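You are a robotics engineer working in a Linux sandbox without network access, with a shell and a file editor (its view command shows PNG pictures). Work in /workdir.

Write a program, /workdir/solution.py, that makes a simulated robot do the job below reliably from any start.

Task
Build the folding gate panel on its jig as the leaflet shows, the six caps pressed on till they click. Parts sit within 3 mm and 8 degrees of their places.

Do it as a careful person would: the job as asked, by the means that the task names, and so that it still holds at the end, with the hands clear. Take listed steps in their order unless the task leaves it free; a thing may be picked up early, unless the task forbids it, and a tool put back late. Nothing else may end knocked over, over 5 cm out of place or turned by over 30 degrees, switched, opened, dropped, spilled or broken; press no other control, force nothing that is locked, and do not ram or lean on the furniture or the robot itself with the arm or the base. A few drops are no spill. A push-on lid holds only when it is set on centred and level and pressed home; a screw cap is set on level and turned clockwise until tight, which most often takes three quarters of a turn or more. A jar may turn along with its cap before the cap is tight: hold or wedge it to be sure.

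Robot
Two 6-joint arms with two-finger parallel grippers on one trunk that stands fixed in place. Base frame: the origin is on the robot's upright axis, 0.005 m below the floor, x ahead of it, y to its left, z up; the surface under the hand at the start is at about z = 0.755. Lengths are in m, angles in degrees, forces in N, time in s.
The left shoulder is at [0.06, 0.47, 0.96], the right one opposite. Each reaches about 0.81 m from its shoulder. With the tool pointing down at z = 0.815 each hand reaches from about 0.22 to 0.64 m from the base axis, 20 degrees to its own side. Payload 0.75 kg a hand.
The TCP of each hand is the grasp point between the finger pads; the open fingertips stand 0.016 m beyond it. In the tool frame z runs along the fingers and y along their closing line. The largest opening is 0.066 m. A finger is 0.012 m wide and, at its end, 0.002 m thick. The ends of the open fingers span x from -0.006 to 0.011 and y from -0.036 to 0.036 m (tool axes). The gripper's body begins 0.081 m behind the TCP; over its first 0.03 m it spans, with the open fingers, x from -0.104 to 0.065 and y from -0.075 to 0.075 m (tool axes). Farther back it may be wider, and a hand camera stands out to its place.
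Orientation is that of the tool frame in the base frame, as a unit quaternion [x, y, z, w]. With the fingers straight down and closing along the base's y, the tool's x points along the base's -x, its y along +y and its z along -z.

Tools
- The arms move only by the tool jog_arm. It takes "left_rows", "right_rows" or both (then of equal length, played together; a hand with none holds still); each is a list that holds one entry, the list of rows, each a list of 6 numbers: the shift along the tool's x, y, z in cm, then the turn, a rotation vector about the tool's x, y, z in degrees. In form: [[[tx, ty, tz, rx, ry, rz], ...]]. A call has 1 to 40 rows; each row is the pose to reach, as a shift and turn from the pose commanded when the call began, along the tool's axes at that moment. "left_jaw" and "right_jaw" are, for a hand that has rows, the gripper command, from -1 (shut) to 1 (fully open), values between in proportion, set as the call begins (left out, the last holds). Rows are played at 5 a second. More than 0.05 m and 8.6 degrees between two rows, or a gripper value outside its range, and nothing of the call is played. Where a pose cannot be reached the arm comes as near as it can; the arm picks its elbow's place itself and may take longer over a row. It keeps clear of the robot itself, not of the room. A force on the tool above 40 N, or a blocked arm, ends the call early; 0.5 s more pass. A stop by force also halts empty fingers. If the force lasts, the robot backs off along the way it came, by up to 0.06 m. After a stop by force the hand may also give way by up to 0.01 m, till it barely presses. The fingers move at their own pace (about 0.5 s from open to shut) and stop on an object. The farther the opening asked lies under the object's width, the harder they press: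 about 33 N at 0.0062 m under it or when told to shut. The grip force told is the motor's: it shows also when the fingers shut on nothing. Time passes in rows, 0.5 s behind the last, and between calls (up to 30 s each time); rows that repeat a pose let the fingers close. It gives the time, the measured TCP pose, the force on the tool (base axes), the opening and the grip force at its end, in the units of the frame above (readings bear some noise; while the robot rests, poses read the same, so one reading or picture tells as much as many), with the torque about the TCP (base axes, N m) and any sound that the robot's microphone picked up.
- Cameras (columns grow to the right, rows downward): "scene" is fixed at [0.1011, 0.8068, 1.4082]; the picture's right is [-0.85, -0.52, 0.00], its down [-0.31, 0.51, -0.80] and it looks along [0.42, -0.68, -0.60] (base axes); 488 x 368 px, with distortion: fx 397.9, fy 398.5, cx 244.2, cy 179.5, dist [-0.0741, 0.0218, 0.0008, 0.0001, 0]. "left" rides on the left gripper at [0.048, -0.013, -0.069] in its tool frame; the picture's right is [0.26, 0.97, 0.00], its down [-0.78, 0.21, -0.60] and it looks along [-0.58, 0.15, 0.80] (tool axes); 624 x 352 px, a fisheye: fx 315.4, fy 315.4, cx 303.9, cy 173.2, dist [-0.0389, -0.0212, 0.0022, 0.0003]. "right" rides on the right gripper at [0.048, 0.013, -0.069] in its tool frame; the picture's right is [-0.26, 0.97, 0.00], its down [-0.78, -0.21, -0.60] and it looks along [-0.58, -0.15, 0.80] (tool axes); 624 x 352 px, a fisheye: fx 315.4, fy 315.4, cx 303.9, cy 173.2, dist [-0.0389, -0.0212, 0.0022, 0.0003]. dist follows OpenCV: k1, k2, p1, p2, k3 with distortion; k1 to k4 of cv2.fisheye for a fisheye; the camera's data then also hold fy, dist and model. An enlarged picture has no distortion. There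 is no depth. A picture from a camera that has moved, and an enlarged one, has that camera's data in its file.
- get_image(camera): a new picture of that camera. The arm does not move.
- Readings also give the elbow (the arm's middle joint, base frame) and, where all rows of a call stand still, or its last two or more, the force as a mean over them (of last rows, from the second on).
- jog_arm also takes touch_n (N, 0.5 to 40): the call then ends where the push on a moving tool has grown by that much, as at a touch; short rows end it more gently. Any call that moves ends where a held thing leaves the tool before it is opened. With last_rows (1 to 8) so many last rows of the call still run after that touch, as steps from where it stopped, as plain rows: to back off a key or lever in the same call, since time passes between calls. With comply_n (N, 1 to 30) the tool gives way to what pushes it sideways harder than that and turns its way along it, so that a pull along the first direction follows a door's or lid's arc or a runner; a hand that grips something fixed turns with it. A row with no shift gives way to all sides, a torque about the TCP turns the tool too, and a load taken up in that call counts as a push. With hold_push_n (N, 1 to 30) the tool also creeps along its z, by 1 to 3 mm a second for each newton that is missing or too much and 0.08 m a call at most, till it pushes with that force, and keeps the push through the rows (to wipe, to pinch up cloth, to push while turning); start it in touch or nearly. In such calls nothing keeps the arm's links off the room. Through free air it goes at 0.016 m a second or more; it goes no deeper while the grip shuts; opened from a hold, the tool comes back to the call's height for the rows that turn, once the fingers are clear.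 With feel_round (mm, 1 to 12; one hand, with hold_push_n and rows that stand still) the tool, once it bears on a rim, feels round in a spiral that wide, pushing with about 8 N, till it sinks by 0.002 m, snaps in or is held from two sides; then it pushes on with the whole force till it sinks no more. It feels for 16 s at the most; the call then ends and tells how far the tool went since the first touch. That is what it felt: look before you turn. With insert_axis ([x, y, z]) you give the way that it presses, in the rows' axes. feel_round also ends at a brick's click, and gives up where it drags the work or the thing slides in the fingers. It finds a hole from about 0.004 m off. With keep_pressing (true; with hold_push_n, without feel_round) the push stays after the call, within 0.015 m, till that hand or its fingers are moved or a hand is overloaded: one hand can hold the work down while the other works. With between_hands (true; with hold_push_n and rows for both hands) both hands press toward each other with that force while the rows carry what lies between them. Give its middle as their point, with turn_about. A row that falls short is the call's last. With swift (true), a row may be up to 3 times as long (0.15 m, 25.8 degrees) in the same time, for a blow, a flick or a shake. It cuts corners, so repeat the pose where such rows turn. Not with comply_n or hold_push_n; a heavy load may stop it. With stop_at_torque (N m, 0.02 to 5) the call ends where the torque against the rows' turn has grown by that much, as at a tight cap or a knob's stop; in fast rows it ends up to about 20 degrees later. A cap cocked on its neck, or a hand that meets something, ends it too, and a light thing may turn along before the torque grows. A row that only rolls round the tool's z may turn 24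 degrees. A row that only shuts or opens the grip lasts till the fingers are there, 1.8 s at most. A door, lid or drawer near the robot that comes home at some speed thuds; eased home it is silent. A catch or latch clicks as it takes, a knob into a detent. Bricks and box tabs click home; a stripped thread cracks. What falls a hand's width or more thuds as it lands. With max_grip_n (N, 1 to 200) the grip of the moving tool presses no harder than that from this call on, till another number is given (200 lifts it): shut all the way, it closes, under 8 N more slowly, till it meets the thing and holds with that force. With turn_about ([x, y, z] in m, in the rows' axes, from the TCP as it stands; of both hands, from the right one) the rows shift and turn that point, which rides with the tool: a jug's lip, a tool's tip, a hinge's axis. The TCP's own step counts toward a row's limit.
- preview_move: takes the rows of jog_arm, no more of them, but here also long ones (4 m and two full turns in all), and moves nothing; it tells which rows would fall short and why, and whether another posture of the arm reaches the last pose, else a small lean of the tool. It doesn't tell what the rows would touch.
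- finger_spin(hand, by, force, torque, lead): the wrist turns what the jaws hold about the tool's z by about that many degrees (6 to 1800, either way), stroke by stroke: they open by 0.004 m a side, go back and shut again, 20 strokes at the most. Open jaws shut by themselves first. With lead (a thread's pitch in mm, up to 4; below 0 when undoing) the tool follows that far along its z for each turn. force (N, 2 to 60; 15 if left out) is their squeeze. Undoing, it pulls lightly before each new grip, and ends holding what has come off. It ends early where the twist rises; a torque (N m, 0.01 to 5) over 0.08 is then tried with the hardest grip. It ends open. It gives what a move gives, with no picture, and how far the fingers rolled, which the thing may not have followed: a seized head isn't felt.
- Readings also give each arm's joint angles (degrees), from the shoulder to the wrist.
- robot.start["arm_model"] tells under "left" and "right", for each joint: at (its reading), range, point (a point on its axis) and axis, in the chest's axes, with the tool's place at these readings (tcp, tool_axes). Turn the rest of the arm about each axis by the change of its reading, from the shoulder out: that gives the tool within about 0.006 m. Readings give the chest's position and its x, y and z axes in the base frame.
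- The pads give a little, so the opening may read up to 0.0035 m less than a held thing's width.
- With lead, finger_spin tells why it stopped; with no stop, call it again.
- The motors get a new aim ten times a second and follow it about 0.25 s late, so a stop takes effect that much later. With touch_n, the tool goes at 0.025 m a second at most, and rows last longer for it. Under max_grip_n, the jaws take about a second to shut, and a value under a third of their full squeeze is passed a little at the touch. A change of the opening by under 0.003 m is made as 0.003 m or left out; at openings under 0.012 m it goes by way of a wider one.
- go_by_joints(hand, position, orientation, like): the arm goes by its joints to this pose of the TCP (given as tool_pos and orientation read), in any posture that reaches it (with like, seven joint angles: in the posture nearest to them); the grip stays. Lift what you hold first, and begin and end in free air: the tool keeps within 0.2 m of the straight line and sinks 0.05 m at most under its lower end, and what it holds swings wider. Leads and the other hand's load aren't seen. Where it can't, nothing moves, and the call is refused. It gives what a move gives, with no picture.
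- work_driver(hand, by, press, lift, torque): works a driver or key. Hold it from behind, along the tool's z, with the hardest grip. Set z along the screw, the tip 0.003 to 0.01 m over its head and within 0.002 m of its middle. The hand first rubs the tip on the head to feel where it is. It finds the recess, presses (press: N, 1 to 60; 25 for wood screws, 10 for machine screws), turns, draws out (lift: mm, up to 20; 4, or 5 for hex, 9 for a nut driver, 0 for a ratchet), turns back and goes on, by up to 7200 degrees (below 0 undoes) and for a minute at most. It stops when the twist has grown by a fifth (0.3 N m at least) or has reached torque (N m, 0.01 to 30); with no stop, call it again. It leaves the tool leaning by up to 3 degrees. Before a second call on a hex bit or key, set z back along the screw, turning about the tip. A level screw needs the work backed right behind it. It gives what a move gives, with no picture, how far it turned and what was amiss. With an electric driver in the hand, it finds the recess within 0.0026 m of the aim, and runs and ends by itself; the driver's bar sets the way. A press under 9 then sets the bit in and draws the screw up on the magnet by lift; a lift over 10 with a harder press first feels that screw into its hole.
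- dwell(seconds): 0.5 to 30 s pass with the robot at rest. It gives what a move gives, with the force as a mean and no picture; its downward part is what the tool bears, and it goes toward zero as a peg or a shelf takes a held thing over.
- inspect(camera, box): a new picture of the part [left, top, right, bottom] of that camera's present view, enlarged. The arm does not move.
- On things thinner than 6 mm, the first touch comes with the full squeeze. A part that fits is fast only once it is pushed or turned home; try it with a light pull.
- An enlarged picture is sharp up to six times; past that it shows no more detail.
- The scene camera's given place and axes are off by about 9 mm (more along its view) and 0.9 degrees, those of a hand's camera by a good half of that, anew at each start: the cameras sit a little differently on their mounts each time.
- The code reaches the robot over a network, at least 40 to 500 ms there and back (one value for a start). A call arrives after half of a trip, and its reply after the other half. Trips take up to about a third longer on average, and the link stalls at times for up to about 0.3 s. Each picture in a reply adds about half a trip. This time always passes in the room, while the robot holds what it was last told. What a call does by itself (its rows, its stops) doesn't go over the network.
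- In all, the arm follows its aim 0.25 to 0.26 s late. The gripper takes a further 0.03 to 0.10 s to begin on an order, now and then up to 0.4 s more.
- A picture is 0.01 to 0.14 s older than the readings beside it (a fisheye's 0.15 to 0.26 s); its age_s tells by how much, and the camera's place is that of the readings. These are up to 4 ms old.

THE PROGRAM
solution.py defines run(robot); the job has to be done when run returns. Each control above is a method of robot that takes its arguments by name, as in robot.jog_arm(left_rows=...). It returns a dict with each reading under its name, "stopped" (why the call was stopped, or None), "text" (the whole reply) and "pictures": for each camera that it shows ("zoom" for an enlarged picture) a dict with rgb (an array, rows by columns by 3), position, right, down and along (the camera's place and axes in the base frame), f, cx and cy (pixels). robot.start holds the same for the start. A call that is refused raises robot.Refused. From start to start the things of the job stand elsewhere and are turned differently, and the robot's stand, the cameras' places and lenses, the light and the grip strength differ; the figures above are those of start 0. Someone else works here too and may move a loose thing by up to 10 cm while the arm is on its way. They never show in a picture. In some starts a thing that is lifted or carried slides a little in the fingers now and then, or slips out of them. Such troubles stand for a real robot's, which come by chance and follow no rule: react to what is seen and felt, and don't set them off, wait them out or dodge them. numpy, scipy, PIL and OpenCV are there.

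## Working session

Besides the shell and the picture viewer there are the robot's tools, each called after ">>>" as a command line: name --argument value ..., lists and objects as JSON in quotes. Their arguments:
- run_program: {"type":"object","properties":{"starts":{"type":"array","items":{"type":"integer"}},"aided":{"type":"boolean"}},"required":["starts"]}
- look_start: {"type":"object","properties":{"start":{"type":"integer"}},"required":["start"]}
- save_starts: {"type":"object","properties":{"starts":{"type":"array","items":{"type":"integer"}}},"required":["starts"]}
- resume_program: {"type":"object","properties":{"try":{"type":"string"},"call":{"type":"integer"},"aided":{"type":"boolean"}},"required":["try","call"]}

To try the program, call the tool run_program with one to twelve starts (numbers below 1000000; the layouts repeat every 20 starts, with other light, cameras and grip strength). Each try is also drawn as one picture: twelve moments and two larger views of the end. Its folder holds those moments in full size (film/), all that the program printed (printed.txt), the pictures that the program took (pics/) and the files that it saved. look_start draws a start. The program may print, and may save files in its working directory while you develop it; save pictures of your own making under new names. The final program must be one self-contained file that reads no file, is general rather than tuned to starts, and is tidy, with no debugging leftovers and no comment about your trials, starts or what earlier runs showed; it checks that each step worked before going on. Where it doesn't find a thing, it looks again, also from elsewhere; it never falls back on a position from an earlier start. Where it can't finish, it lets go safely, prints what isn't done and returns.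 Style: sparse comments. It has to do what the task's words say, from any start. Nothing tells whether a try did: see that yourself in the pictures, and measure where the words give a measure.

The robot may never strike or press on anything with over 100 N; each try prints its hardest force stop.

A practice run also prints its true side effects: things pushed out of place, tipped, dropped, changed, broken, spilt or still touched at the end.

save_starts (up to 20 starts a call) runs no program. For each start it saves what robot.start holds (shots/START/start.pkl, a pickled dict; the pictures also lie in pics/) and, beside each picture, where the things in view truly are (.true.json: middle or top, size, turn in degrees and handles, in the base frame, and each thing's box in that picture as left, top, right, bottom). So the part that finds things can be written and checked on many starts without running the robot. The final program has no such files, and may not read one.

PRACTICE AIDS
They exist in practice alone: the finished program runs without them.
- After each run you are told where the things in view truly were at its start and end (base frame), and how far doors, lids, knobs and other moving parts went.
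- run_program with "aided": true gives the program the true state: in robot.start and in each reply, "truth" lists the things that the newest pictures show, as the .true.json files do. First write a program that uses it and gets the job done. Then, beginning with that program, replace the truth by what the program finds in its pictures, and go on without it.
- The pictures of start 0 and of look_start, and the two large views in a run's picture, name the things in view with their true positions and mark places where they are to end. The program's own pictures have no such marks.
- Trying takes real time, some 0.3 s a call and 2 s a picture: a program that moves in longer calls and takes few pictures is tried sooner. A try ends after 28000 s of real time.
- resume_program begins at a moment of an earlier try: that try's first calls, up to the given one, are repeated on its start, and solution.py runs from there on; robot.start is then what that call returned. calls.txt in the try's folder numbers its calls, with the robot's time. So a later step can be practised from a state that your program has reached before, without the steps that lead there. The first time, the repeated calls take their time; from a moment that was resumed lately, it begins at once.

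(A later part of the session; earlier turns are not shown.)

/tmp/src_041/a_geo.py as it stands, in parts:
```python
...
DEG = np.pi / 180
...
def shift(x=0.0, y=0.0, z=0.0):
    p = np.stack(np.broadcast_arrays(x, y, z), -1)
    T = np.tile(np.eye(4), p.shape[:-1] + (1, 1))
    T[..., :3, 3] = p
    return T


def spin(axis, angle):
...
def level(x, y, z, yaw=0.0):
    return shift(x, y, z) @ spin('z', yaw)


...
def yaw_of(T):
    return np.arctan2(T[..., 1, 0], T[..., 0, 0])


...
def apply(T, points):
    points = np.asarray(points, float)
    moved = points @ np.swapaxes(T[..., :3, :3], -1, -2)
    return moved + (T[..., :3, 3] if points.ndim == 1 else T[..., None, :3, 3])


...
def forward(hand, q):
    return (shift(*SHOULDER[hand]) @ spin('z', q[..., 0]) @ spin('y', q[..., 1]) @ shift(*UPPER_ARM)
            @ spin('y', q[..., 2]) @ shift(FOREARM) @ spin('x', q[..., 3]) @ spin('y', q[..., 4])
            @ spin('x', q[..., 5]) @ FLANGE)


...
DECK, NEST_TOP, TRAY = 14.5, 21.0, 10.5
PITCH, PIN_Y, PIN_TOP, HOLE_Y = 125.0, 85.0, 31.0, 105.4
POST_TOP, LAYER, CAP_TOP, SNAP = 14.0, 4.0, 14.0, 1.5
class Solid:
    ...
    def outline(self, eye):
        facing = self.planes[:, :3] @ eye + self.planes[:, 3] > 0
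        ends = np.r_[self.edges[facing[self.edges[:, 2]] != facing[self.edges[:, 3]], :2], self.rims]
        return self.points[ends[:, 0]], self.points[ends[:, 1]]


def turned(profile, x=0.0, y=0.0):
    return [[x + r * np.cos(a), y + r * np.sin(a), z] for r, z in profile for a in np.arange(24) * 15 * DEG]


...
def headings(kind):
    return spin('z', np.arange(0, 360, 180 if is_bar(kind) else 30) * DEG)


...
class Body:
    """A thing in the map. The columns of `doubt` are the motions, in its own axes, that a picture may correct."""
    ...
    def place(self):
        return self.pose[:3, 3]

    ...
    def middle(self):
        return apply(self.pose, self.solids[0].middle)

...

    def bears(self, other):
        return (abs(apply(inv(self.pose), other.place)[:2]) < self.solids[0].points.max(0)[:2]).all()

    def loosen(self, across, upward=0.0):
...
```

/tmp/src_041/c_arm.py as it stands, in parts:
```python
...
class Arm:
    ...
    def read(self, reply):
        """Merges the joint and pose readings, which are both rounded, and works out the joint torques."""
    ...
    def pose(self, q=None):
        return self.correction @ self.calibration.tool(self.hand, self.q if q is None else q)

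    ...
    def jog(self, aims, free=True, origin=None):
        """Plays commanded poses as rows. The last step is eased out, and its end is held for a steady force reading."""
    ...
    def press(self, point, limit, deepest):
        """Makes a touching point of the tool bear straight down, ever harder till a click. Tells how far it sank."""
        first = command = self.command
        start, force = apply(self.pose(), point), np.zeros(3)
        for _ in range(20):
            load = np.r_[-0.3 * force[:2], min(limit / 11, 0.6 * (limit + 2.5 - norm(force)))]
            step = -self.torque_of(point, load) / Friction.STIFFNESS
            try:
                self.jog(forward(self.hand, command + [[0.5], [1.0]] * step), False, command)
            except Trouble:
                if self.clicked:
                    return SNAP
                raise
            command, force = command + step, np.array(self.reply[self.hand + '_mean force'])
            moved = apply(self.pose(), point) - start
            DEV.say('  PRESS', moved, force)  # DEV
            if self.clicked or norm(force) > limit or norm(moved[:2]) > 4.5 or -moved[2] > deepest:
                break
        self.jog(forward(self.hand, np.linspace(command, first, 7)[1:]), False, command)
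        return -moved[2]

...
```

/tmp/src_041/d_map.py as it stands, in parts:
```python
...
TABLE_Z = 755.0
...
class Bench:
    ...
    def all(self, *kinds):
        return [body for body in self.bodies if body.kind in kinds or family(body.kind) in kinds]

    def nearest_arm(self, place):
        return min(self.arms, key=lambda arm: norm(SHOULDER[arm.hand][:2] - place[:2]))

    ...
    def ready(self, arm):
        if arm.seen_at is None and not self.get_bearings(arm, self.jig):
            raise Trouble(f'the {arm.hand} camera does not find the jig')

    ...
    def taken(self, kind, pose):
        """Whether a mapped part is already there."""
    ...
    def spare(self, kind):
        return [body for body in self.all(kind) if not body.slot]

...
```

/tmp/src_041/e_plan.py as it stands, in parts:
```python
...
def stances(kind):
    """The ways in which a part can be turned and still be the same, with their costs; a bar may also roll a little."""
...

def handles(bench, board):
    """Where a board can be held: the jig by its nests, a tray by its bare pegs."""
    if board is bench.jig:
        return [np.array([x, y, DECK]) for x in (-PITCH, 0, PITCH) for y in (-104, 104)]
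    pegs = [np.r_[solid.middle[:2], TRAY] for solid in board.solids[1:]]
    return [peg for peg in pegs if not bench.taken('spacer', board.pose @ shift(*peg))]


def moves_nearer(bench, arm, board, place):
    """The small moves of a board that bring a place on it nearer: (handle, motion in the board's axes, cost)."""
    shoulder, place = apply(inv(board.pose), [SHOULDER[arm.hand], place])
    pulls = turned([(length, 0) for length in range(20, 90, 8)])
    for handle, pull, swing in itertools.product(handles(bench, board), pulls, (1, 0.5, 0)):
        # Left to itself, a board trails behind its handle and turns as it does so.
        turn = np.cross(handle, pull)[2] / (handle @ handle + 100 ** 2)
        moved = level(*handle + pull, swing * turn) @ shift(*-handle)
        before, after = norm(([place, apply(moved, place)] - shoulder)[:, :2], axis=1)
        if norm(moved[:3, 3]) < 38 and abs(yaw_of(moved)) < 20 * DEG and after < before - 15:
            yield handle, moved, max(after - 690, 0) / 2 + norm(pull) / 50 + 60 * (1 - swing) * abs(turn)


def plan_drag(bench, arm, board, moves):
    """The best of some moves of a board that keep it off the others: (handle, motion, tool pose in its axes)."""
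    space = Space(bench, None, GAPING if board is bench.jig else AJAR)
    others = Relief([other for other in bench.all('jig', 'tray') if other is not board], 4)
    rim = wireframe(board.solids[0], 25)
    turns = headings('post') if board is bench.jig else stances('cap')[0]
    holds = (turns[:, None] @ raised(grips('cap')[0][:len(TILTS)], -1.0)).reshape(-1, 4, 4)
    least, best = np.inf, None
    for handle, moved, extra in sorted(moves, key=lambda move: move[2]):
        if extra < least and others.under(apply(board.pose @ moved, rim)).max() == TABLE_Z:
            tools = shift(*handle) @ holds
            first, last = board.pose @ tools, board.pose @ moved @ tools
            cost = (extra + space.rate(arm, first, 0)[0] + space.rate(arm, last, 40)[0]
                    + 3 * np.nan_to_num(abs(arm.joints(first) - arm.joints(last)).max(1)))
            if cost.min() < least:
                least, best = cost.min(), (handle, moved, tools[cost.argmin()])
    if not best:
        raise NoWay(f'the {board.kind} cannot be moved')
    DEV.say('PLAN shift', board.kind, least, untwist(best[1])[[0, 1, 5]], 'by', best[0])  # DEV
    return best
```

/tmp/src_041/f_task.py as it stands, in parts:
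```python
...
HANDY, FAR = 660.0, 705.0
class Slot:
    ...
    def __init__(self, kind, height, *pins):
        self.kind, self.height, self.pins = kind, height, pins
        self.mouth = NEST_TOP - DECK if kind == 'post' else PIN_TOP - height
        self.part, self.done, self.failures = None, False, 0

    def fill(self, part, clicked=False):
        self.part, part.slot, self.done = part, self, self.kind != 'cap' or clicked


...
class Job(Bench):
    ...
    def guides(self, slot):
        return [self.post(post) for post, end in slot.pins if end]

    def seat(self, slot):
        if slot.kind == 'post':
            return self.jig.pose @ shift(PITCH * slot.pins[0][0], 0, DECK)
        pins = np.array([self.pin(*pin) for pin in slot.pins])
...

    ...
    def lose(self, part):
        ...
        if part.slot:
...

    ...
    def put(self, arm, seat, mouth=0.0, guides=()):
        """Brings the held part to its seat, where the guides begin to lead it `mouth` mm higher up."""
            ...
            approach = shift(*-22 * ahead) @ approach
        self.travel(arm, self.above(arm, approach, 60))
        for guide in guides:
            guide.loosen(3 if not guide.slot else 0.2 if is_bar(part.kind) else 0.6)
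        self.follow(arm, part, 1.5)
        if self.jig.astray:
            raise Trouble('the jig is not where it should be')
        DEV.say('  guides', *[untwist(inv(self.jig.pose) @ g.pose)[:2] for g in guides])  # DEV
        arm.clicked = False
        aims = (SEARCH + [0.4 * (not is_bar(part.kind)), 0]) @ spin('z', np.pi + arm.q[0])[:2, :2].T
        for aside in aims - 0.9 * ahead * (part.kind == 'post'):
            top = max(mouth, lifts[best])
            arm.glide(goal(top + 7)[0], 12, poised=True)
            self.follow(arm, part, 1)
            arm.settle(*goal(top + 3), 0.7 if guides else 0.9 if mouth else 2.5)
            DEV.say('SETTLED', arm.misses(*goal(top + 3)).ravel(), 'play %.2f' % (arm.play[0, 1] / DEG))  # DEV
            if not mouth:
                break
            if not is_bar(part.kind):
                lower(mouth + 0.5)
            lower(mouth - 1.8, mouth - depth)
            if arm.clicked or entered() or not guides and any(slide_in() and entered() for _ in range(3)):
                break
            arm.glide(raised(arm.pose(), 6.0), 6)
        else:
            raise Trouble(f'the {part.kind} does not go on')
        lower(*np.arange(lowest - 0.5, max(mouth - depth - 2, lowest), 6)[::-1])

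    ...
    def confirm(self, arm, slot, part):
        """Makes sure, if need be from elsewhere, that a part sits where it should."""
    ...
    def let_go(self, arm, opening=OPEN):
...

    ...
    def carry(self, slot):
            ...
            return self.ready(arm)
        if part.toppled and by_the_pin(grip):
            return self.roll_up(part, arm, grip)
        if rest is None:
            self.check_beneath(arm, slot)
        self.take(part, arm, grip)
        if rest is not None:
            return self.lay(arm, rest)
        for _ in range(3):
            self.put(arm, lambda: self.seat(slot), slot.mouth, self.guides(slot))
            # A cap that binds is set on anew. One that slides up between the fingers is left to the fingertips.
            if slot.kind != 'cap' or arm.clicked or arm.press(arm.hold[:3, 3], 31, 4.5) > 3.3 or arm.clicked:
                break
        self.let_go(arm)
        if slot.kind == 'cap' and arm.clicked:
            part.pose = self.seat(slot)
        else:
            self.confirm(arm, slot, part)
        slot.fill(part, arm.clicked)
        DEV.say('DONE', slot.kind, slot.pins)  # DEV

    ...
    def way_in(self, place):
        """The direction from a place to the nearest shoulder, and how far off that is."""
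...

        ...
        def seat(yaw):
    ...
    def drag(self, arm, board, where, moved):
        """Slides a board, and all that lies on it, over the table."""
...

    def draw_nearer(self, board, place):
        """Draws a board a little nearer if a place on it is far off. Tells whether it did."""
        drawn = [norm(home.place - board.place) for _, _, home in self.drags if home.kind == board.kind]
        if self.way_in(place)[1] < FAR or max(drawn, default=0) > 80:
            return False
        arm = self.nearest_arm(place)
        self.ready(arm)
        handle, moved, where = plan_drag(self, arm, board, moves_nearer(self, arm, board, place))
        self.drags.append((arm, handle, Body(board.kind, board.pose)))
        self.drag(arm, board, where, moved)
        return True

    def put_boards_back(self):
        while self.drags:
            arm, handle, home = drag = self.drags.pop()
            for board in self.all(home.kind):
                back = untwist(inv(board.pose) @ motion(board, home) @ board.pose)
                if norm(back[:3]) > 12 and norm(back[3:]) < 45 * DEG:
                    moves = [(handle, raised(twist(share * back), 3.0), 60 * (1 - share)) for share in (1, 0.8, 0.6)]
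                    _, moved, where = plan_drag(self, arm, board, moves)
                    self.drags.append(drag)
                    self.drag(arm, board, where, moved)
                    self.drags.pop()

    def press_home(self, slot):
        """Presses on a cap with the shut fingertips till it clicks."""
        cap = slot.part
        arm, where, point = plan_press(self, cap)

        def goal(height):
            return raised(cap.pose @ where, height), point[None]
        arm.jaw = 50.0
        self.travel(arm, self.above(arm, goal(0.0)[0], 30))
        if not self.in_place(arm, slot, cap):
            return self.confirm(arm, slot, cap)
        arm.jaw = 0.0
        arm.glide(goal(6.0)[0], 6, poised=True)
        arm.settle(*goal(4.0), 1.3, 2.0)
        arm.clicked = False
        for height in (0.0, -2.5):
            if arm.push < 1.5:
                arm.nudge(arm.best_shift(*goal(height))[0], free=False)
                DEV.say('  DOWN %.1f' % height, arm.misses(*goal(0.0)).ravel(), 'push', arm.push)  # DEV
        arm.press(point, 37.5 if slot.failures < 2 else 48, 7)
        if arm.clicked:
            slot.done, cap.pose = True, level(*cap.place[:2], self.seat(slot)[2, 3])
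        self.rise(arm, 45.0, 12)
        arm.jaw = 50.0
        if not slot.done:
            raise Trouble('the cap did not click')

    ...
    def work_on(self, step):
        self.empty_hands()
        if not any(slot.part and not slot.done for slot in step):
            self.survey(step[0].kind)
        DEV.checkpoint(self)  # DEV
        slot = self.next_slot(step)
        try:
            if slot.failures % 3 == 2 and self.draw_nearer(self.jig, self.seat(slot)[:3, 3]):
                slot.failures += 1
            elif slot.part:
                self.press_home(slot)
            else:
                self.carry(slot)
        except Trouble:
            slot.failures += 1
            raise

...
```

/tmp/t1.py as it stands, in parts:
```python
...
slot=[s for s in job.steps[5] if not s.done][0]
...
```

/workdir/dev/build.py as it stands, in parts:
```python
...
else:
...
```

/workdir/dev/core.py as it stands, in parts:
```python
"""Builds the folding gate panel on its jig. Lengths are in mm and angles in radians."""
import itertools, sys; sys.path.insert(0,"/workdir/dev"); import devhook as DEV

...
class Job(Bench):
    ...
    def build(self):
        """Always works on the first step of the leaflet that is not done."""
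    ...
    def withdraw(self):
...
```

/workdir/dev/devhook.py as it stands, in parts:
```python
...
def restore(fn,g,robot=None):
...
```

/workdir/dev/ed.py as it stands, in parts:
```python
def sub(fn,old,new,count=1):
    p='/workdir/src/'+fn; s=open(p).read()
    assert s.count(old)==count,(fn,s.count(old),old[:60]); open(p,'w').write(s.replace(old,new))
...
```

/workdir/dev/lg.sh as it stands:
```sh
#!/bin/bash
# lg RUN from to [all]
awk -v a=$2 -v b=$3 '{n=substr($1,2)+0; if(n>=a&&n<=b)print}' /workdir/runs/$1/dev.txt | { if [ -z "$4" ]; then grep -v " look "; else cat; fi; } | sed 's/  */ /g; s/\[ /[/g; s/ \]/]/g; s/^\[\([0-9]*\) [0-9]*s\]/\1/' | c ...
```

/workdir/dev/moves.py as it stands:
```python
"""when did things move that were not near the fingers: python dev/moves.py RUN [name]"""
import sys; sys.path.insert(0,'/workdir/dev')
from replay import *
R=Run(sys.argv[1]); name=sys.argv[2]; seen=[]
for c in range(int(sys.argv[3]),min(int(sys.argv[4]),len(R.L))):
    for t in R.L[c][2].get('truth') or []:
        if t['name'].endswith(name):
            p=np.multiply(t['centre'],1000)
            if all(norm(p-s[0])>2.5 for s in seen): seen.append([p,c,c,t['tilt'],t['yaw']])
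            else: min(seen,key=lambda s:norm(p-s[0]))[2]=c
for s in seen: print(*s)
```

```bash
cd /workdir && sed -n '/^PITCH/,/^class Body/p' src/a_geo.py | head -120; dev/lg.sh 041_start20007 0 900 | grep "PLAN\|TROUBLE\|DONE\|DRAG\|TAKE" | uniq -f1 | sed -n '1,12p;52,90p'
```

```text
PITCH, PIN_Y, PIN_TOP, HOLE_Y = 125.0, 85.0, 31.0, 105.4
POST_TOP, LAYER, CAP_TOP, SNAP = 14.0, 4.0, 14.0, 1.5


class Solid:
    """A convex solid with optional upright holes."""

    def __init__(self, points, stuff, holes=(), traced=True):
        self.points, self.stuff, self.holes = np.array(points, float), stuff, holes
        self.traced = traced and stuff != UNSEEN
        hull = ConvexHull(self.points)
        self.planes, face = np.unique(hull.equations.round(5) + 0.0, axis=0, return_inverse=True)
        self.edges = np.array([[*np.delete(hull.simplices[a], k), face[a], face[b]] for a in range(len(face))
                               for k, b in enumerate(hull.neighbors[a]) if face[a] < face[b]])
        low, high = self.points.min(0), self.points.max(0)
        self.middle, self.radius = (low + high) / 2, norm(high - low) / 2
        self.rims = np.zeros((0, 2), int)
        for (x, y, r), z in itertools.product(holes, (low[2], high[2])):
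            index = len(self.points) + np.arange(24)
            self.rims = np.r_[self.rims, np.c_[index, np.roll(index, 1)]]
            self.points = np.r_[self.points, turned([(r, z)], x, y)]

    def hit(self, eye, rays):
        depth, middle = np.full(len(rays), np.inf), self.middle - eye
        near = np.flatnonzero((rays @ middle) ** 2 > middle @ middle - self.radius ** 2)
        if len(near):
            rays = rays[near]
            slope = rays @ self.planes[:, :3].T + 1e-12
            t = -(self.planes[:, :3] @ eye + self.planes[:, 3]) / slope
            enter, leave = np.where(slope < 0, t, 0).max(1), np.where(slope > 0, t, 1e4).min(1)
            solid = enter < leave
            for x, y, r in self.holes:
                solid &= np.maximum(*[norm(eye[:2] + rays[:, :2] * t[:, None] - [x, y], axis=1)
                                      for t in (enter, leave)]) > r
            depth[near[solid]] = enter[solid]
        return depth

    def outline(self, eye):
        facing = self.planes[:, :3] @ eye + self.planes[:, 3] > 0
        ends = np.r_[self.edges[facing[self.edges[:, 2]] != facing[self.edges[:, 3]], :2], self.rims]
        return self.points[ends[:, 0]], self.points[ends[:, 1]]


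def turned(profile, x=0.0, y=0.0):
    return [[x + r * np.cos(a), y + r * np.sin(a), z] for r, z in profile for a in np.arange(24) * 15 * DEG]


def block(x0, x1, y0, y1, z0, z1, bevel=0.0):
    corners = itertools.product(((x0, 1), (x1, -1)), ((y0, 1), (y1, -1)), ((z0, 1), (z1, -1)))
    return [np.array(c)[:, 0] + bevel * np.array(c)[:, 1] * keep for c in corners for keep in 1 - np.eye(3)]


def jig_solids():
    """The deck and its nests, whose inner faces mirror the posts."""
    solids = [Solid(block(-150, 150, -125, 125, 0, DECK, 2.4), WALNUT)]
    for x, end, (a, b, stuff) in itertools.product((-PITCH, 0, PITCH), (-1, 1), ((1.8, 6.0, STEEL), (0, 1.8, UNSEEN))):
        wall = ((a, DECK), (b, DECK), (b, NEST_TOP), (a, min(NEST_TOP, 18.2 + 2 * a)))
        solids.append(Solid([[x + side * (9 + b), end * (111 + d), z] for side in (-1, 1) for d, z in wall], stuff))
        solids += [Solid([[x + side * (9 + d), end * y, z] for y in (85, 111) for d, z in wall], stuff)
                   for side in (-1, 1)]
    return solids


def slat_solid(*holes):
    rim = [(8, 0), (8, LAYER)]
    return Solid(turned(rim, y=-HOLE_Y) + turned(rim, y=HOLE_Y), ZINC, [(0, y, 3.64) for y in holes])


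SHAPES = {
    'jig': jig_solids(),
    'post tray': [Solid(block(-109.6, 109.6, -125, 125, 0, TRAY, 1), PLY)]
    + [Solid(turned([(6, TRAY), (6, 20)], 75, y), PLY, traced=False) for y in (-90, -30, 30, 90)],
    'slat tray': [Solid(block(-115, 115, -125, 125, 0, TRAY, 1), PLY)]
    + [Solid(block(-108, 48, y - 5, y + 5, TRAY, 20.5), PLY, traced=False) for y in (-60, 60)],
    'post': [Solid(block(-7.9, 7.9, -109.5, 109.5, 0, POST_TOP, 0.8), GREEN)]
    + [Solid(turned([(3, POST_TOP), (3, PIN_TOP - 1.3), (1.7, PIN_TOP)], y=y), STEEL) for y in (-PIN_Y, PIN_Y)],
    'riveted slat': [slat_solid(-HOLE_Y, HOLE_Y), Solid(turned([(2.9, LAYER), (2.9, 8.7), (1.75, 10)]), BRASS)],
    'plain slat': [slat_solid(-HOLE_Y, 0, HOLE_Y)],
    'spacer': [Solid(turned([(7.8, 0), (8.2, 0.4), (8.2, 3.6), (7.8, LAYER)]), BRASS, [(0, 0, 3.6)])],
    'cap': [Solid(turned([(7.65, 0), (7.65, 10.7), (5.7, CAP_TOP)]), BLACK)],
}

# Sections of a finger: z, least and most x, inner and outer y beyond half the opening.
FINGER = np.array([[16, -1.85, 8.1, -0.15, 1.6], [-12, -11.7, 13.5, 2.5, 14], [-39, -21.5, 20.5, 5, 26],
                   [-52, -28, 29.5, 6.1, 30], [-81, -28, 29.5, 8, 30]])
TIPS = np.array([[3.0, 0, 15]])
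PALM = [block(-38, 30, -75, 75, -130, -81), block(30, 65, -30, 30, -110, -73),
        [[x, y, z] for y in (-22, 22) for x, z in ((-38, -88), (-104, -99), (-115, -122), (-38, -150))],
        block(-35, 35, -35, 35, -230, -130)]


def finger_piece(sections, side, opening, grow=0.0):
    return [[x, side * (opening / 2 + y), z + grow] for z, x0, x1, y0, y1 in sections
            for x in (x0 - grow, x1 + grow) for y in (y0 - grow / 3, y1 + grow)]


def hand_solids(opening, traced=False):
    solids = [Solid(points, UNSEEN) for points in (PALM[0], PALM[2])]
    for side in (-1, 1):
        solids.append(Solid(finger_piece(FINGER[:2], side, opening), BLACK) if traced else
                      Solid(finger_piece(FINGER[:2], side, opening, 0.8), UNSEEN))
        solids += [Solid(finger_piece(sections, side, opening, 1.5), UNSEEN)
                   for sections in (FINGER[1:3], FINGER[2:])]
    return solids


def family(kind):
    return kind.split()[-1]


def is_bar(kind):
    return family(kind) in ('post', 'slat')


def headings(kind):
    return spin('z', np.arange(0, 360, 180 if is_bar(kind) else 30) * DEG)


def on_its_side(kind):
    """The ways in which a part may lie that has fallen over."""
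27 PLAN riveted slat right tilt 27 off 15 cost 7.15 
36 TAKE miss [0.54 -0.6 -0.14] push -3.83 lift 0.0
79 PLAN post right tilt 40 off -57 cost 11.15 
93 TAKE miss [1.08 -0. 0.94] push -0.05 lift 0.0
123 DONE post ((1, 0),)
123 PLAN plain slat right tilt 45 off -9 cost 8.45 
133 TAKE miss [-0.28 0.25 -1.57] push -0.54 lift 4.66
160 TROUBLE the plain slat slipped out
176 PLAN post right tilt 45 off -33 cost 9.58 
189 TAKE miss [0.87 -0.21 -0.04] push -1.22 lift 0.0
211 DONE post ((0, 0),)
211 PLAN riveted slat right tilt 45 off -21 cost 8.82 
618 TAKE miss [5.36 -4.48 11.12] push 6.5 lift 4.69
627 TAKE miss [3.7 -3.07 9.15] push 4.91 lift 4.69
627 TROUBLE the fingers do not get round the plain slat
630 TROUBLE no arm can bring a plain slat to its place
644 PLAN plain slat right tilt 27 off 27 cost 0.81 
650 TROUBLE the plain slat is not where it should be
663 PLAN plain slat right tilt 27 off -21 cost 1.09 
669 TROUBLE the plain slat is not where it should be
682 PLAN plain slat right tilt 20 off -9 cost 7.39 
688 TROUBLE the plain slat is not where it should be
701 PLAN plain slat right tilt 10 off 26 cost 8.61 
707 TROUBLE the plain slat is not where it should be
717 PLAN plain slat right tilt 20 off -33 cost 8.6 
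724 TROUBLE the plain slat is not where it should be
737 PLAN plain slat right tilt 20 off 27 cost 2.19 
743 TROUBLE the plain slat is not where it should be
750 PLAN plain slat right tilt 27 off 3 cost 7.08 
756 TROUBLE the plain slat is not where it should be
767 PLAN plain slat right tilt 27 off -9 cost 9.0 
774 TROUBLE the plain slat is not where it should be
787 PLAN plain slat right tilt 10 off 2 cost 10.4 
793 TROUBLE the plain slat is not where it should be
803 PLAN plain slat right tilt 0 off -24 cost 12.15 
810 TROUBLE the plain slat is not where it should be
823 PLAN plain slat right tilt 20 off 51 cost 10.64 
829 TROUBLE the plain slat is not where it should be
839 PLAN plain slat right tilt 27 off -21 cost 11.45 
846 TROUBLE the plain slat is not where it should be
859 PLAN plain slat right tilt 27 off 27 cost 11.5 
865 TROUBLE the plain slat is not where it should be
865 PLAN shift jig 3.26 [7.88 -20.37 -0.11] by [0. 104. 14.5]
874 DRAG [-8.62 1.24 -3.97] 30.0
875 DRAG [-0.92 3.64 -3.75] 30.0
```

```bash
cd /workdir && dev/lg.sh 041_start20007 134 176 | cut -c1-110; dev/lg.sh 041_start20007 480 660 | grep "PLAN\|TROUBLE\|DONE\|TAKE" | uniq -f1; ls runs/041_start20007/fit | awk -F. '$1+0>520 && $1+0<670' | tr '\n' ' '; python dev/moves.py 041_start20007 "plain slat" 100 880 | tail -22 | cut -c1-150
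```

```text
137 load 0.95 0.90/305 w 15.2 [-0.08 0.13 0.04 -0.07 0.06 -0.13]
142 load 0.99 0.90/305 w 15.2 [0. 0.02 -0.03 -0.04 -0.01 0.03]
142 guides [350.88 42.08]
145 load 0.95 0.69/301 w 15.2 [-0.01 0.04 0.02 -0.03 0.03 0.01]
149 SETTLED [-0.03 -0.23 -0.67 -0.63 0.38 -1.95] play 0.48
150 DOWN 8.2 [0.11 0.09 -2.92 -0.4 0.58 -4.92] push 0.65
151 DOWN 2.0 [0.35 0.15 0.59 -0.37 0.87 -1.31] push 0.31
153 load 0.96 0.75/301 w 15.2 [0.08 -0.07 0.17 0.17 0.01 -0.07]
153 SEEN [0.28 0.12 -7.21 -0.06 0.46 -8.51]
154 DOWN -0.5 [1.06 0.07 2.04 0.82 0.3 1.56] push 0.25
155 DOWN -0.5 [1.39 0.2 1.14 1.18 0.42 1.96] push -0.89
159 STOPPED stopped in row 28 (right hand): the held thing left the tool; the commanded pose is now the measur
159 SOUND heard thud
160 TROUBLE the plain slat slipped out
167 jig 0.63 0.19 -> 0.99 0.91 [1.46 3.09 0.56]
170 jig 0.26 0.03 -> 0.80 0.72 [0.91 -6.42 0.14]
173 jig 0.54 0.14 -> 0.99 0.91 [1.56 7.25 0.32]
176 jig 0.22 0.04 -> 0.79 0.70 [-0.24 -8.86 -0.07]
176 PLAN post right tilt 45 off -33 cost 9.58 
484 DONE riveted slat ((-1, -1), (0, 1))
484 PLAN plain slat right tilt 35 off 40 cost 9.44 
496 TAKE miss [-0.77 0.4 -0.41] push 0.29 lift 0.0
518 DONE plain slat ((0, 1), (1, -1))
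530 PLAN plain slat right tilt 10 off 38 cost 10.03 
543 TAKE miss [6.29 -2.43 12.91] push 8.26 lift 4.69
548 TAKE miss [6.5 -3.5 13.18] push 5.19 lift 4.69
552 TAKE miss [7.33 -0.84 13.29] push 5.06 lift 4.69
552 TROUBLE the fingers do not get round the plain slat
555 TROUBLE no arm can bring a plain slat to its place
566 PLAN plain slat right tilt 27 off 39 cost 9.38 
576 TAKE miss [1.27 -2.27 10.88] push 6.21 lift 4.68
580 TAKE miss [3.76 -0.15 13.92] push 4.99 lift 4.68
585 TAKE miss [6.9 -3.81 13.55] push 9.07 lift 4.68
585 TROUBLE the fingers do not get round the plain slat
588 TROUBLE no arm can bring a plain slat to its place
593 PLAN plain slat right tilt 10 off 2 cost 8.87 
613 TAKE miss [0.08 -0.61 10.09] push 9.81 lift 4.69
618 TAKE miss [5.36 -4.48 11.12] push 6.5 lift 4.69
627 TAKE miss [3.7 -3.07 9.15] push 4.91 lift 4.69
627 TROUBLE the fingers do not get round the plain slat
630 TROUBLE no arm can bring a plain slat to its place
644 PLAN plain slat right tilt 27 off 27 cost 0.81 
650 TROUBLE the plain slat is not where it should be
0523.jpg 0526.jpg 0530.jpg 0533.jpg 0536.jpg 0539.jpg 0560.jpg 0563.jpg 0566.jpg 0569.jpg 0572.jpg 0575.jpg 0593.jpg 0596.jpg 0599.jpg 0602.jpg 0635.jpg 0638.jpg 0641.jpg 0644.jpg 0647.jpg 0650.jpg 0654.jpg 0657.jpg 0660.jpg 0663.jpg 0666.jpg 0669.jpg [ 534. -646.  821.] 135 137 0 -124.0
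[ 533. -646.  853.] 138 138 0 -124.0
[ 647. -509. 1024.] 139 139 99 82.0
[ 694. -216.  852.] 140 142 1 -43.0
[ 690. -215.  811.] 143 145 0 -43.0
[ 687. -211.  807.] 146 149 0 -43.0
[ 688. -213.  799.] 150 150 1 -43.0
[ 688. -213.  796.] 151 155 1 -43.0
[ 579. -264.  798.] 156 156 1 -43.0
[ 580. -265.  836.] 157 157 1 -43.0
[ 611. -505.  984.] 158 158 93 89.0
[ 604. -652.  762.] 159 879 0 -126.0
[ 488. -717.  822.] 498 500 0 -124.0
[ 673. -438.  824.] 501 503 1 99.0
[ 673. -430.  812.] 504 506 0 99.0
[ 670. -433.  807.] 507 507 0 98.0
[ 672. -433.  810.] 508 508 0 98.0
[ 673. -433.  805.] 509 509 0 98.0
[ 671. -433.  800.] 510 512 1 98.0
[ 671. -433.  795.] 513 873 1 98.0
[ 689. -433.  794.] 874 874 0 94.0
[ 697. -433.  794.] 875 879 0 93.0
```

```bash
cd /workdir && python dev/show.py 041_start20007 0.62 536 647 && ls -la /tmp/l.png
```

```text
-rw-r--r-- 1 agent agent 747894 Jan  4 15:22 /tmp/l.png
```

View /tmp/l.png

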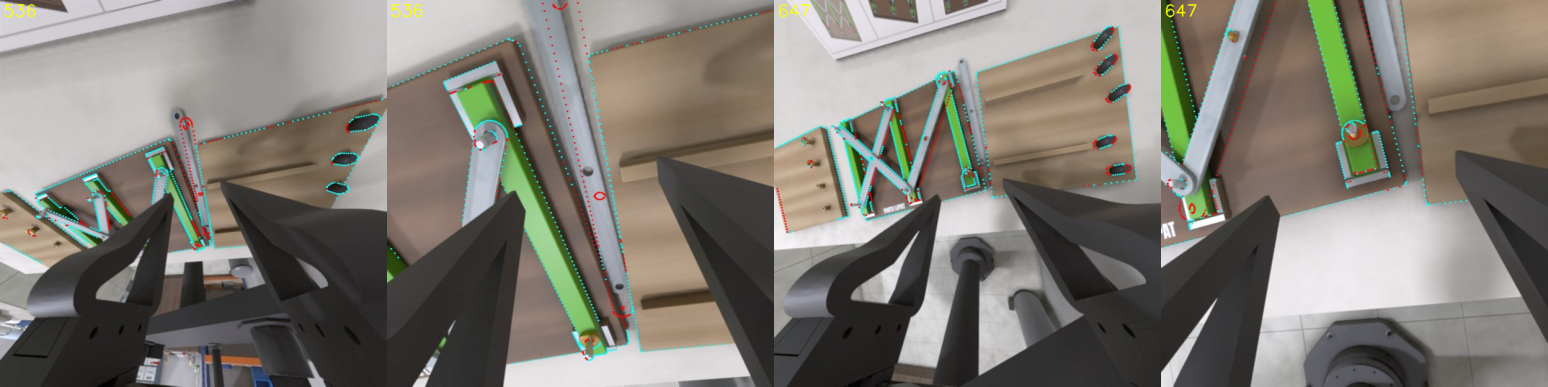

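```bash
cd /workdir && cat > /tmp/e2.py <<'EOF'
import sys; sys.path.insert(0,'/workdir/dev')
from ed import *
sub('a_geo.py','''    def bears(self, other):
        return (abs(apply(inv(self.pose), other.place)[:2]) < self.solids[0].points.max(0)[:2]).all()
''','''    def beyond(self, place):
        """How far a place lies outside the outline."""
        return (abs(apply(inv(self.pose), place)[:2]) - self.solids[0].points.max(0)[:2]).max()

    def bears(self, other):
        return self.beyond(other.place) < 0
''')
C='c_arm.py'
sub(C,'''"""Makes a touching point of the tool bear straight down, ever harder till a click. Tells how far it sank."""''',
 '''"""Makes a touching point of the tool bear down ever harder. Tells if a click came, and how far it sank."""''')
sub(C,"                    return SNAP\n","                    return True, SNAP\n")
sub(C,'''        self.jog(forward(self.hand, np.linspace(command, first, 7)[1:]), False, command)
        return -moved[2]''','''        clicked = self.clicked
        self.jog(forward(self.hand, np.linspace(command, first, 7)[1:]), False, command)
        return clicked, -moved[2]''')
P='e_plan.py'
s=open('/workdir/src/'+P).read()
a=s.index("def handles(bench, board):"); b=s.index("def plan_drag(")
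s=s[:a]+'''def handles(bench, board):
    """Where a board can be held: the jig by its nests, a tray by its rails or bare pegs."""
    if board is bench.jig:
        return [np.array([x, y, DECK]) for x in (-PITCH, 0, PITCH) for y in (-104, 104)]
    spots = [np.r_[solid.middle[:2] + [x, 0], TRAY] for solid in board.solids[1:]
             for x in (range(-60, 61, 20) if board.kind == 'slat tray' else [0])]
    return [place for place in spots if not bench.taken('spacer', board.pose @ shift(*place))]


def small_moves(bench, board, shortfall):
    """The small moves of a board that lessen the shortfall of its pose: (handle, motion in its axes, cost)."""
    pulls, before = turned([(length, 0) for length in range(12, 90, 8)]), shortfall(board.pose)
    for handle, pull, swing in itertools.product(handles(bench, board), pulls, (1, 0.5, 0)):
        # Left to itself, a board trails behind its handle and turns as it does so.
        turn = np.cross(handle, pull)[2] / (handle @ handle + 100 ** 2)
        moved = level(*handle + pull, swing * turn) @ shift(*-handle)
        if norm(moved[:3, 3]) < 38 and abs(yaw_of(moved)) < 20 * DEG:
            after = shortfall(board.pose @ moved)
            if after < before - 10:
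                yield handle, moved, max(after, 0) / 2 + norm(pull) / 50 + 60 * (1 - swing) * abs(turn)


'''+s[b:]
open('/workdir/src/'+P,'w').write(s)
sub(P,"    turns = headings('post') if board is bench.jig else stances('cap')[0]\n",
 "    turns = spin('z', np.multiply({'jig': (0, 180), 'slat tray': (90, 270)}.get(board.kind, range(0, 360, 10)), DEG))\n")
F='f_task.py'
sub(F,"self.part, self.done, self.failures = None, False, 0","self.part, self.done, self.heard, self.failures = None, False, False, 0")
sub(F,'''        for _ in range(3):
            self.put(arm, lambda: self.seat(slot), slot.mouth, self.guides(slot))
            # A cap that binds is set on anew. One that slides up between the fingers is left to the fingertips.
            if slot.kind != 'cap' or arm.clicked or arm.press(arm.hold[:3, 3], 31, 4.5) > 3.3 or arm.clicked:
                break
        self.let_go(arm)
        if slot.kind == 'cap' and arm.clicked:
            part.pose = self.seat(slot)
        else:
            self.confirm(arm, slot, part)
        slot.fill(part, arm.clicked)
''','''        clicked = False
        for _ in range(3):
            self.put(arm, lambda: self.seat(slot), slot.mouth, self.guides(slot))
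            if slot.kind != 'cap':
                break
            clicked, sank = arm.press(arm.hold[:3, 3], 31, 4.5)
            # A cap that binds is set on anew. One that slides up between the fingers is left to the fingertips.
            if arm.clicked or sank > 3.3:
                break
        self.let_go(arm)
        slot.heard = arm.clicked
        if clicked:
            part.pose = self.seat(slot)
        else:
            self.confirm(arm, slot, part)
        slot.fill(part, clicked)
''')
s=open('/workdir/src/'+F).read()
a=s.index("    def draw_nearer(self, board, place):"); b=s.index("    def put_boards_back(")
s=s[:a]+'''    def move_board(self, board, place, shortfall):
        """Moves a board a little for the sake of the work at a place. Tells whether it did."""
        if any(home.kind == board.kind and norm(home.place - board.place) > 80 for _, _, home in self.drags):
            return False
        arm = self.nearest_arm(place)
        self.ready(arm)
        handle, moved, where = plan_drag(self, arm, board, small_moves(self, board, shortfall))
        self.drags.append((arm, handle, Body(board.kind, board.pose)))
        self.drag(arm, board, where, moved)
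        return True

    def draw_nearer(self, board, place):
        def shortfall(pose):
            return self.way_in(apply(pose @ inv(board.pose), place))[1] - FAR + 15
        return self.way_in(place)[1] > FAR and self.move_board(board, place, shortfall)

    def make_room(self, kind):
        """Moves a board away from a part that has fallen down beside it. Tells whether it did."""
        for board, part in itertools.product(self.all('tray') + [self.jig], self.spare(kind)):
            if -6 < board.beyond(part.place) < 22 and part.place[2] < TABLE_Z + DECK + 2:
                self.lose(part)
                return self.move_board(board, part.place, lambda pose: 45 - Body(board.kind, pose).beyond(part.place))
        return False

'''+s[b:]
open('/workdir/src/'+F,'w').write(s)
sub(F,'''        arm.press(point, 37.5 if slot.failures < 2 else 48, 7)
        if arm.clicked:
            slot.done, cap.pose = True, level(*cap.place[:2], self.seat(slot)[2, 3])
''','''        clicked, sank = arm.press(point, 37.5 if slot.failures < 2 else 48, 7)
        # A click that came without a push counts once the cap has borne a whole push in silence.
        if clicked or slot.heard and not arm.clicked and sank < 5:
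            slot.done, cap.pose = True, level(*cap.place[:2], self.seat(slot)[2, 3])
        slot.heard |= arm.clicked
''')
sub(F,'''            if slot.failures % 3 == 2 and self.draw_nearer(self.jig, self.seat(slot)[:3, 3]):
''','''            if slot.failures % 3 == 2 and (self.make_room(slot.kind)
                                           or self.draw_nearer(self.jig, self.seat(slot)[:3, 3])):
''')
EOF
python /tmp/e2.py && sed -n '/    def press(self/,/return clicked/p' src/c_arm.py; grep -n "clicked" src/*.py | grep -v "^src/c_arm" | cut -c1-150; ls /tmp/*.py | head -40 | tr '\n' ' '; grep -l "DEV.restore" /tmp/*.py dev/*.py
```

```text
    def press(self, point, limit, deepest):
        """Makes a touching point of the tool bear down ever harder. Tells if a click came, and how far it sank."""
        first = command = self.command
        start, force = apply(self.pose(), point), np.zeros(3)
        for _ in range(20):
            load = np.r_[-0.3 * force[:2], min(limit / 11, 0.6 * (limit + 2.5 - norm(force)))]
            step = -self.torque_of(point, load) / Friction.STIFFNESS
            try:
                self.jog(forward(self.hand, command + [[0.5], [1.0]] * step), False, command)
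            except Trouble:
                if self.clicked:
                    return True, SNAP
                raise
            command, force = command + step, np.array(self.reply[self.hand + '_mean force'])
            moved = apply(self.pose(), point) - start
            DEV.say('  PRESS', moved, force)  # DEV
            if self.clicked or norm(force) > limit or norm(moved[:2]) > 4.5 or -moved[2] > deepest:
                break
        clicked = self.clicked
        self.jog(forward(self.hand, np.linspace(command, first, 7)[1:]), False, command)
        return clicked, -moved[2]
src/f_task.py:18:    def fill(self, part, clicked=False):
src/f_task.py:19:        self.part, part.slot, self.done = part, self, self.kind != 'cap' or clicked
src/f_task.py:191:        arm.clicked = False
src/f_task.py:204:            if arm.clicked or entered() or not guides and any(slide_in() and entered() for _ in range(3)):
src/f_task.py:309:        clicked = False
src/f_task.py:314:            clicked, sank = arm.press(arm.hold[:3, 3], 31, 4.5)
src/f_task.py:316:            if arm.clicked or sank > 3.3:
src/f_task.py:319:        slot.heard = arm.clicked
src/f_task.py:320:        if clicked:
src/f_task.py:324:        slot.fill(part, clicked)
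src/f_task.py:446:        arm.clicked = False
src/f_task.py:451:        clicked, sank = arm.press(point, 37.5 if slot.failures < 2 else 48, 7)
src/f_task.py:453:        if clicked or slot.heard and not arm.clicked and sank < 5:
src/f_task.py:455:        slot.heard |= arm.clicked
src/f_task.py:554:          if left else 'The panel is built and all six caps have clicked.')
/tmp/a.py /tmp/b.py /tmp/e.py /tmp/e1.py /tmp/e2.py /tmp/e3.py /tmp/e4.py /tmp/exp1.py /tmp/exp2.py /tmp/exp3.py /tmp/final_030.py /tmp/final_034.py /tmp/lay.py /tmp/q.py /tmp/t.py /tmp/t1.py /tmp/t2.py /tmp/t3.py /tmp/t4.py /tmp/ud.py /tmp/x.py /tmp/q.py
/tmp/t1.py
```

```bash
cd /workdir && cat > /tmp/e3.py <<'EOF'
import sys; sys.path.insert(0,'/workdir/dev')
from ed import *
C='c_arm.py'; F='f_task.py'
sub(C,'''        start, force = apply(self.pose(), point), np.zeros(3)
''','''        start, force = apply(self.pose(), point), np.zeros(3)
        earlier, self.clicked = self.clicked, False
''')
sub(C,"        clicked = self.clicked\n","        clicked, self.clicked = self.clicked, self.clicked or earlier\n")
sub(F,'''        arm.clicked = False
        for height in (0.0, -2.5):''','''        arm.clicked = slot.heard
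        for height in (0.0, -2.5):''')
sub(F,'''        clicked, sank = arm.press(point, 37.5 if slot.failures < 2 else 48, 7)
        # A click that came without a push counts once the cap has borne a whole push in silence.
        if clicked or slot.heard and not arm.clicked and sank < 5:
            slot.done, cap.pose = True, level(*cap.place[:2], self.seat(slot)[2, 3])
        slot.heard |= arm.clicked
''','''        heard = arm.clicked
        clicked, sank = arm.press(point, 37.5 if slot.failures < 2 else 48, 7)
        # A click that came without a push counts once the cap has borne a whole push in silence.
        if clicked or heard and sank < 5:
            slot.done, cap.pose = True, level(*cap.place[:2], self.seat(slot)[2, 3])
        slot.heard = arm.clicked
''')
EOF
python /tmp/e3.py; cat /tmp/t1.py; ls runs/041_start20007/cp runs/041_start5004/cp | tr '\n' ' '
```

```text
import sys,time; sys.path.insert(0,'/workdir/dev')
import core; from core import *
job=DEV.restore('/workdir/runs/024_start37/cp/1119.pkl',vars(core)); job.daring=0
slot=[s for s in job.steps[5] if not s.done][0]
for xy in ((100,0),):
  p=job.spare('cap')[0]; p.pose=job.jig.pose@shift(*xy,(DECK if xy[0]>-200 else TRAY)+14)@spin('y',np.pi); p.moves=0
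  print(xy)
  for i in range(6):
    try: part,arm,grip,rest=plan(job,job.spare('cap'),job.seat(slot))
    except Trouble as t: print(t); break
    if rest is None: break
    print('   ->',rest[2,2].round(2))
    part.pose=rest@inv(LEANING) if 0.7<rest[2,2]<.99 else rest; part.moves+=1
# reachability map of small parts on the finished lattice
say=DEV.say; DEV.say=lambda *a:None
low=Relief([b for b in job.bodies if b.kind in('jig','post')],8)
for kind,att in (('spacer',np.eye(4)),('cap',np.eye(4)),('cap',shift(z=14)@spin('y',np.pi))):
    G,_=grips(kind); p.kind=kind; rel=Space(job,p,AJAR); n=ok=0
    for y in np.arange(-115,116,15):
        row=''
        for x in np.arange(12,120,6):
            pose=job.jig.pose@shift(x,y,DECK)
            if low.under(pose[:3,3])>TABLE_Z+DECK+1: row+=' '; continue
            c=min(rel.options(a,pose@att,'take',G)[0].min() for a in job.arms); n+=1; ok+=np.isfinite(c); row+='.' if np.isfinite(c) else '#'
        if kind=='spacer': print(row)
    print(kind,ok,n)
runs/041_start20007/cp: 123.pkl 176.pkl 211.pkl 262.pkl 27.pkl 319.pkl 340.pkl 374.pkl 413.pkl 448.pkl 484.pkl 530.pkl 555.pkl 566.pkl 588.pkl 593.pkl 630.pkl 644.pkl 663.pkl 682.pkl 701.pkl 717.pkl 737.pkl 750.pkl 767.pkl 787.pkl 79.pkl 803.pkl 823.pkl 839.pkl 859.pkl  runs/041_start5004/cp: 108.pkl 149.pkl 189.pkl 212.pkl 244.pkl 274.pkl 29.pkl 310.pkl 346.pkl 385.pkl 432.pkl 473.pkl 508.pkl 542.pkl 57.pkl 590.pkl 629.pkl 667.pkl 704.pkl 749.pkl 760.pkl 799.pkl 835.pkl 875.pkl 914.pkl 
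```

```bash
cd /workdir && cat > dev/resume_extra.py <<'EOF'
import sys
RUN,CP,STEPS=sys.argv[1],sys.argv[2],int(sys.argv[3]) if len(sys.argv)>3 else 6
open('/tmp/extra.py','w').write(f'''
def run(robot):
    job = DEV.restore('/workdir/runs/{RUN}/cp/{CP}.pkl', globals(), robot)
    for slot in itertools.chain(*job.steps):
        slot.__dict__.setdefault('heard', False)
    for slot in itertools.chain(*job.steps[{STEPS}:]):
        slot.done = True
    try:
        job.build()
    except Trouble as trouble:
        print('Giving up', trouble)
    job.withdraw()
    print([slot.kind for slot in itertools.chain(*job.steps) if not slot.done])
''')
import subprocess; subprocess.run(['python','/workdir/dev/build.py','/tmp/extra.py'])
EOF
python dev/resume_extra.py 041_start20007 530 4; python dev/undef.py solution.py; cat > /tmp/t1.py <<'EOF'
import sys,time; sys.path.insert(0,'/workdir/dev')
import core; from core import *
for cp in (530,566,644,663,717):
    job=DEV.restore('/workdir/runs/041_start20007/cp/%d.pkl'%cp,vars(core))
    part,=job.spare('plain slat')
    print(cp,part.place[2]-TABLE_Z,[(b.kind,round(b.beyond(part.place))) for b in job.all('jig','tray')])
    if cp==530:
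      for board in job.all('slat tray','jig'):
        t=time.time()
        try: plan_drag(job,job.arms[1],board,small_moves(job,board,lambda pose:45-Body(board.kind,pose).beyond(part.place)))
        except Trouble as e: print(e)
        print(time.time()-t)
EOF
python /tmp/t1.py
```

```text
unused [] []
530 10.5 [('jig', 17), ('post tray', 388), ('slat tray', 8)]
[-1 0s] PLAN shift jig 1.25 [26.99 23.64  0.01] by [125.  104.   14.5]
0.29784250259399414
[-1 0s] PLAN shift slat tray 1.26 [ 36.1  -10.43  -0.12] by [-90.   60.   10.5]
0.5745663642883301
566 10.5 [('jig', 19), ('post tray', 392), ('slat tray', 6)]
644 36.5 [('jig', -84), ('post tray', 289), ('slat tray', 106)]
663 36.5 [('jig', -84), ('post tray', 287), ('slat tray', 106)]
717 20.5 [('jig', 25), ('post tray', 397), ('slat tray', 2)]
```

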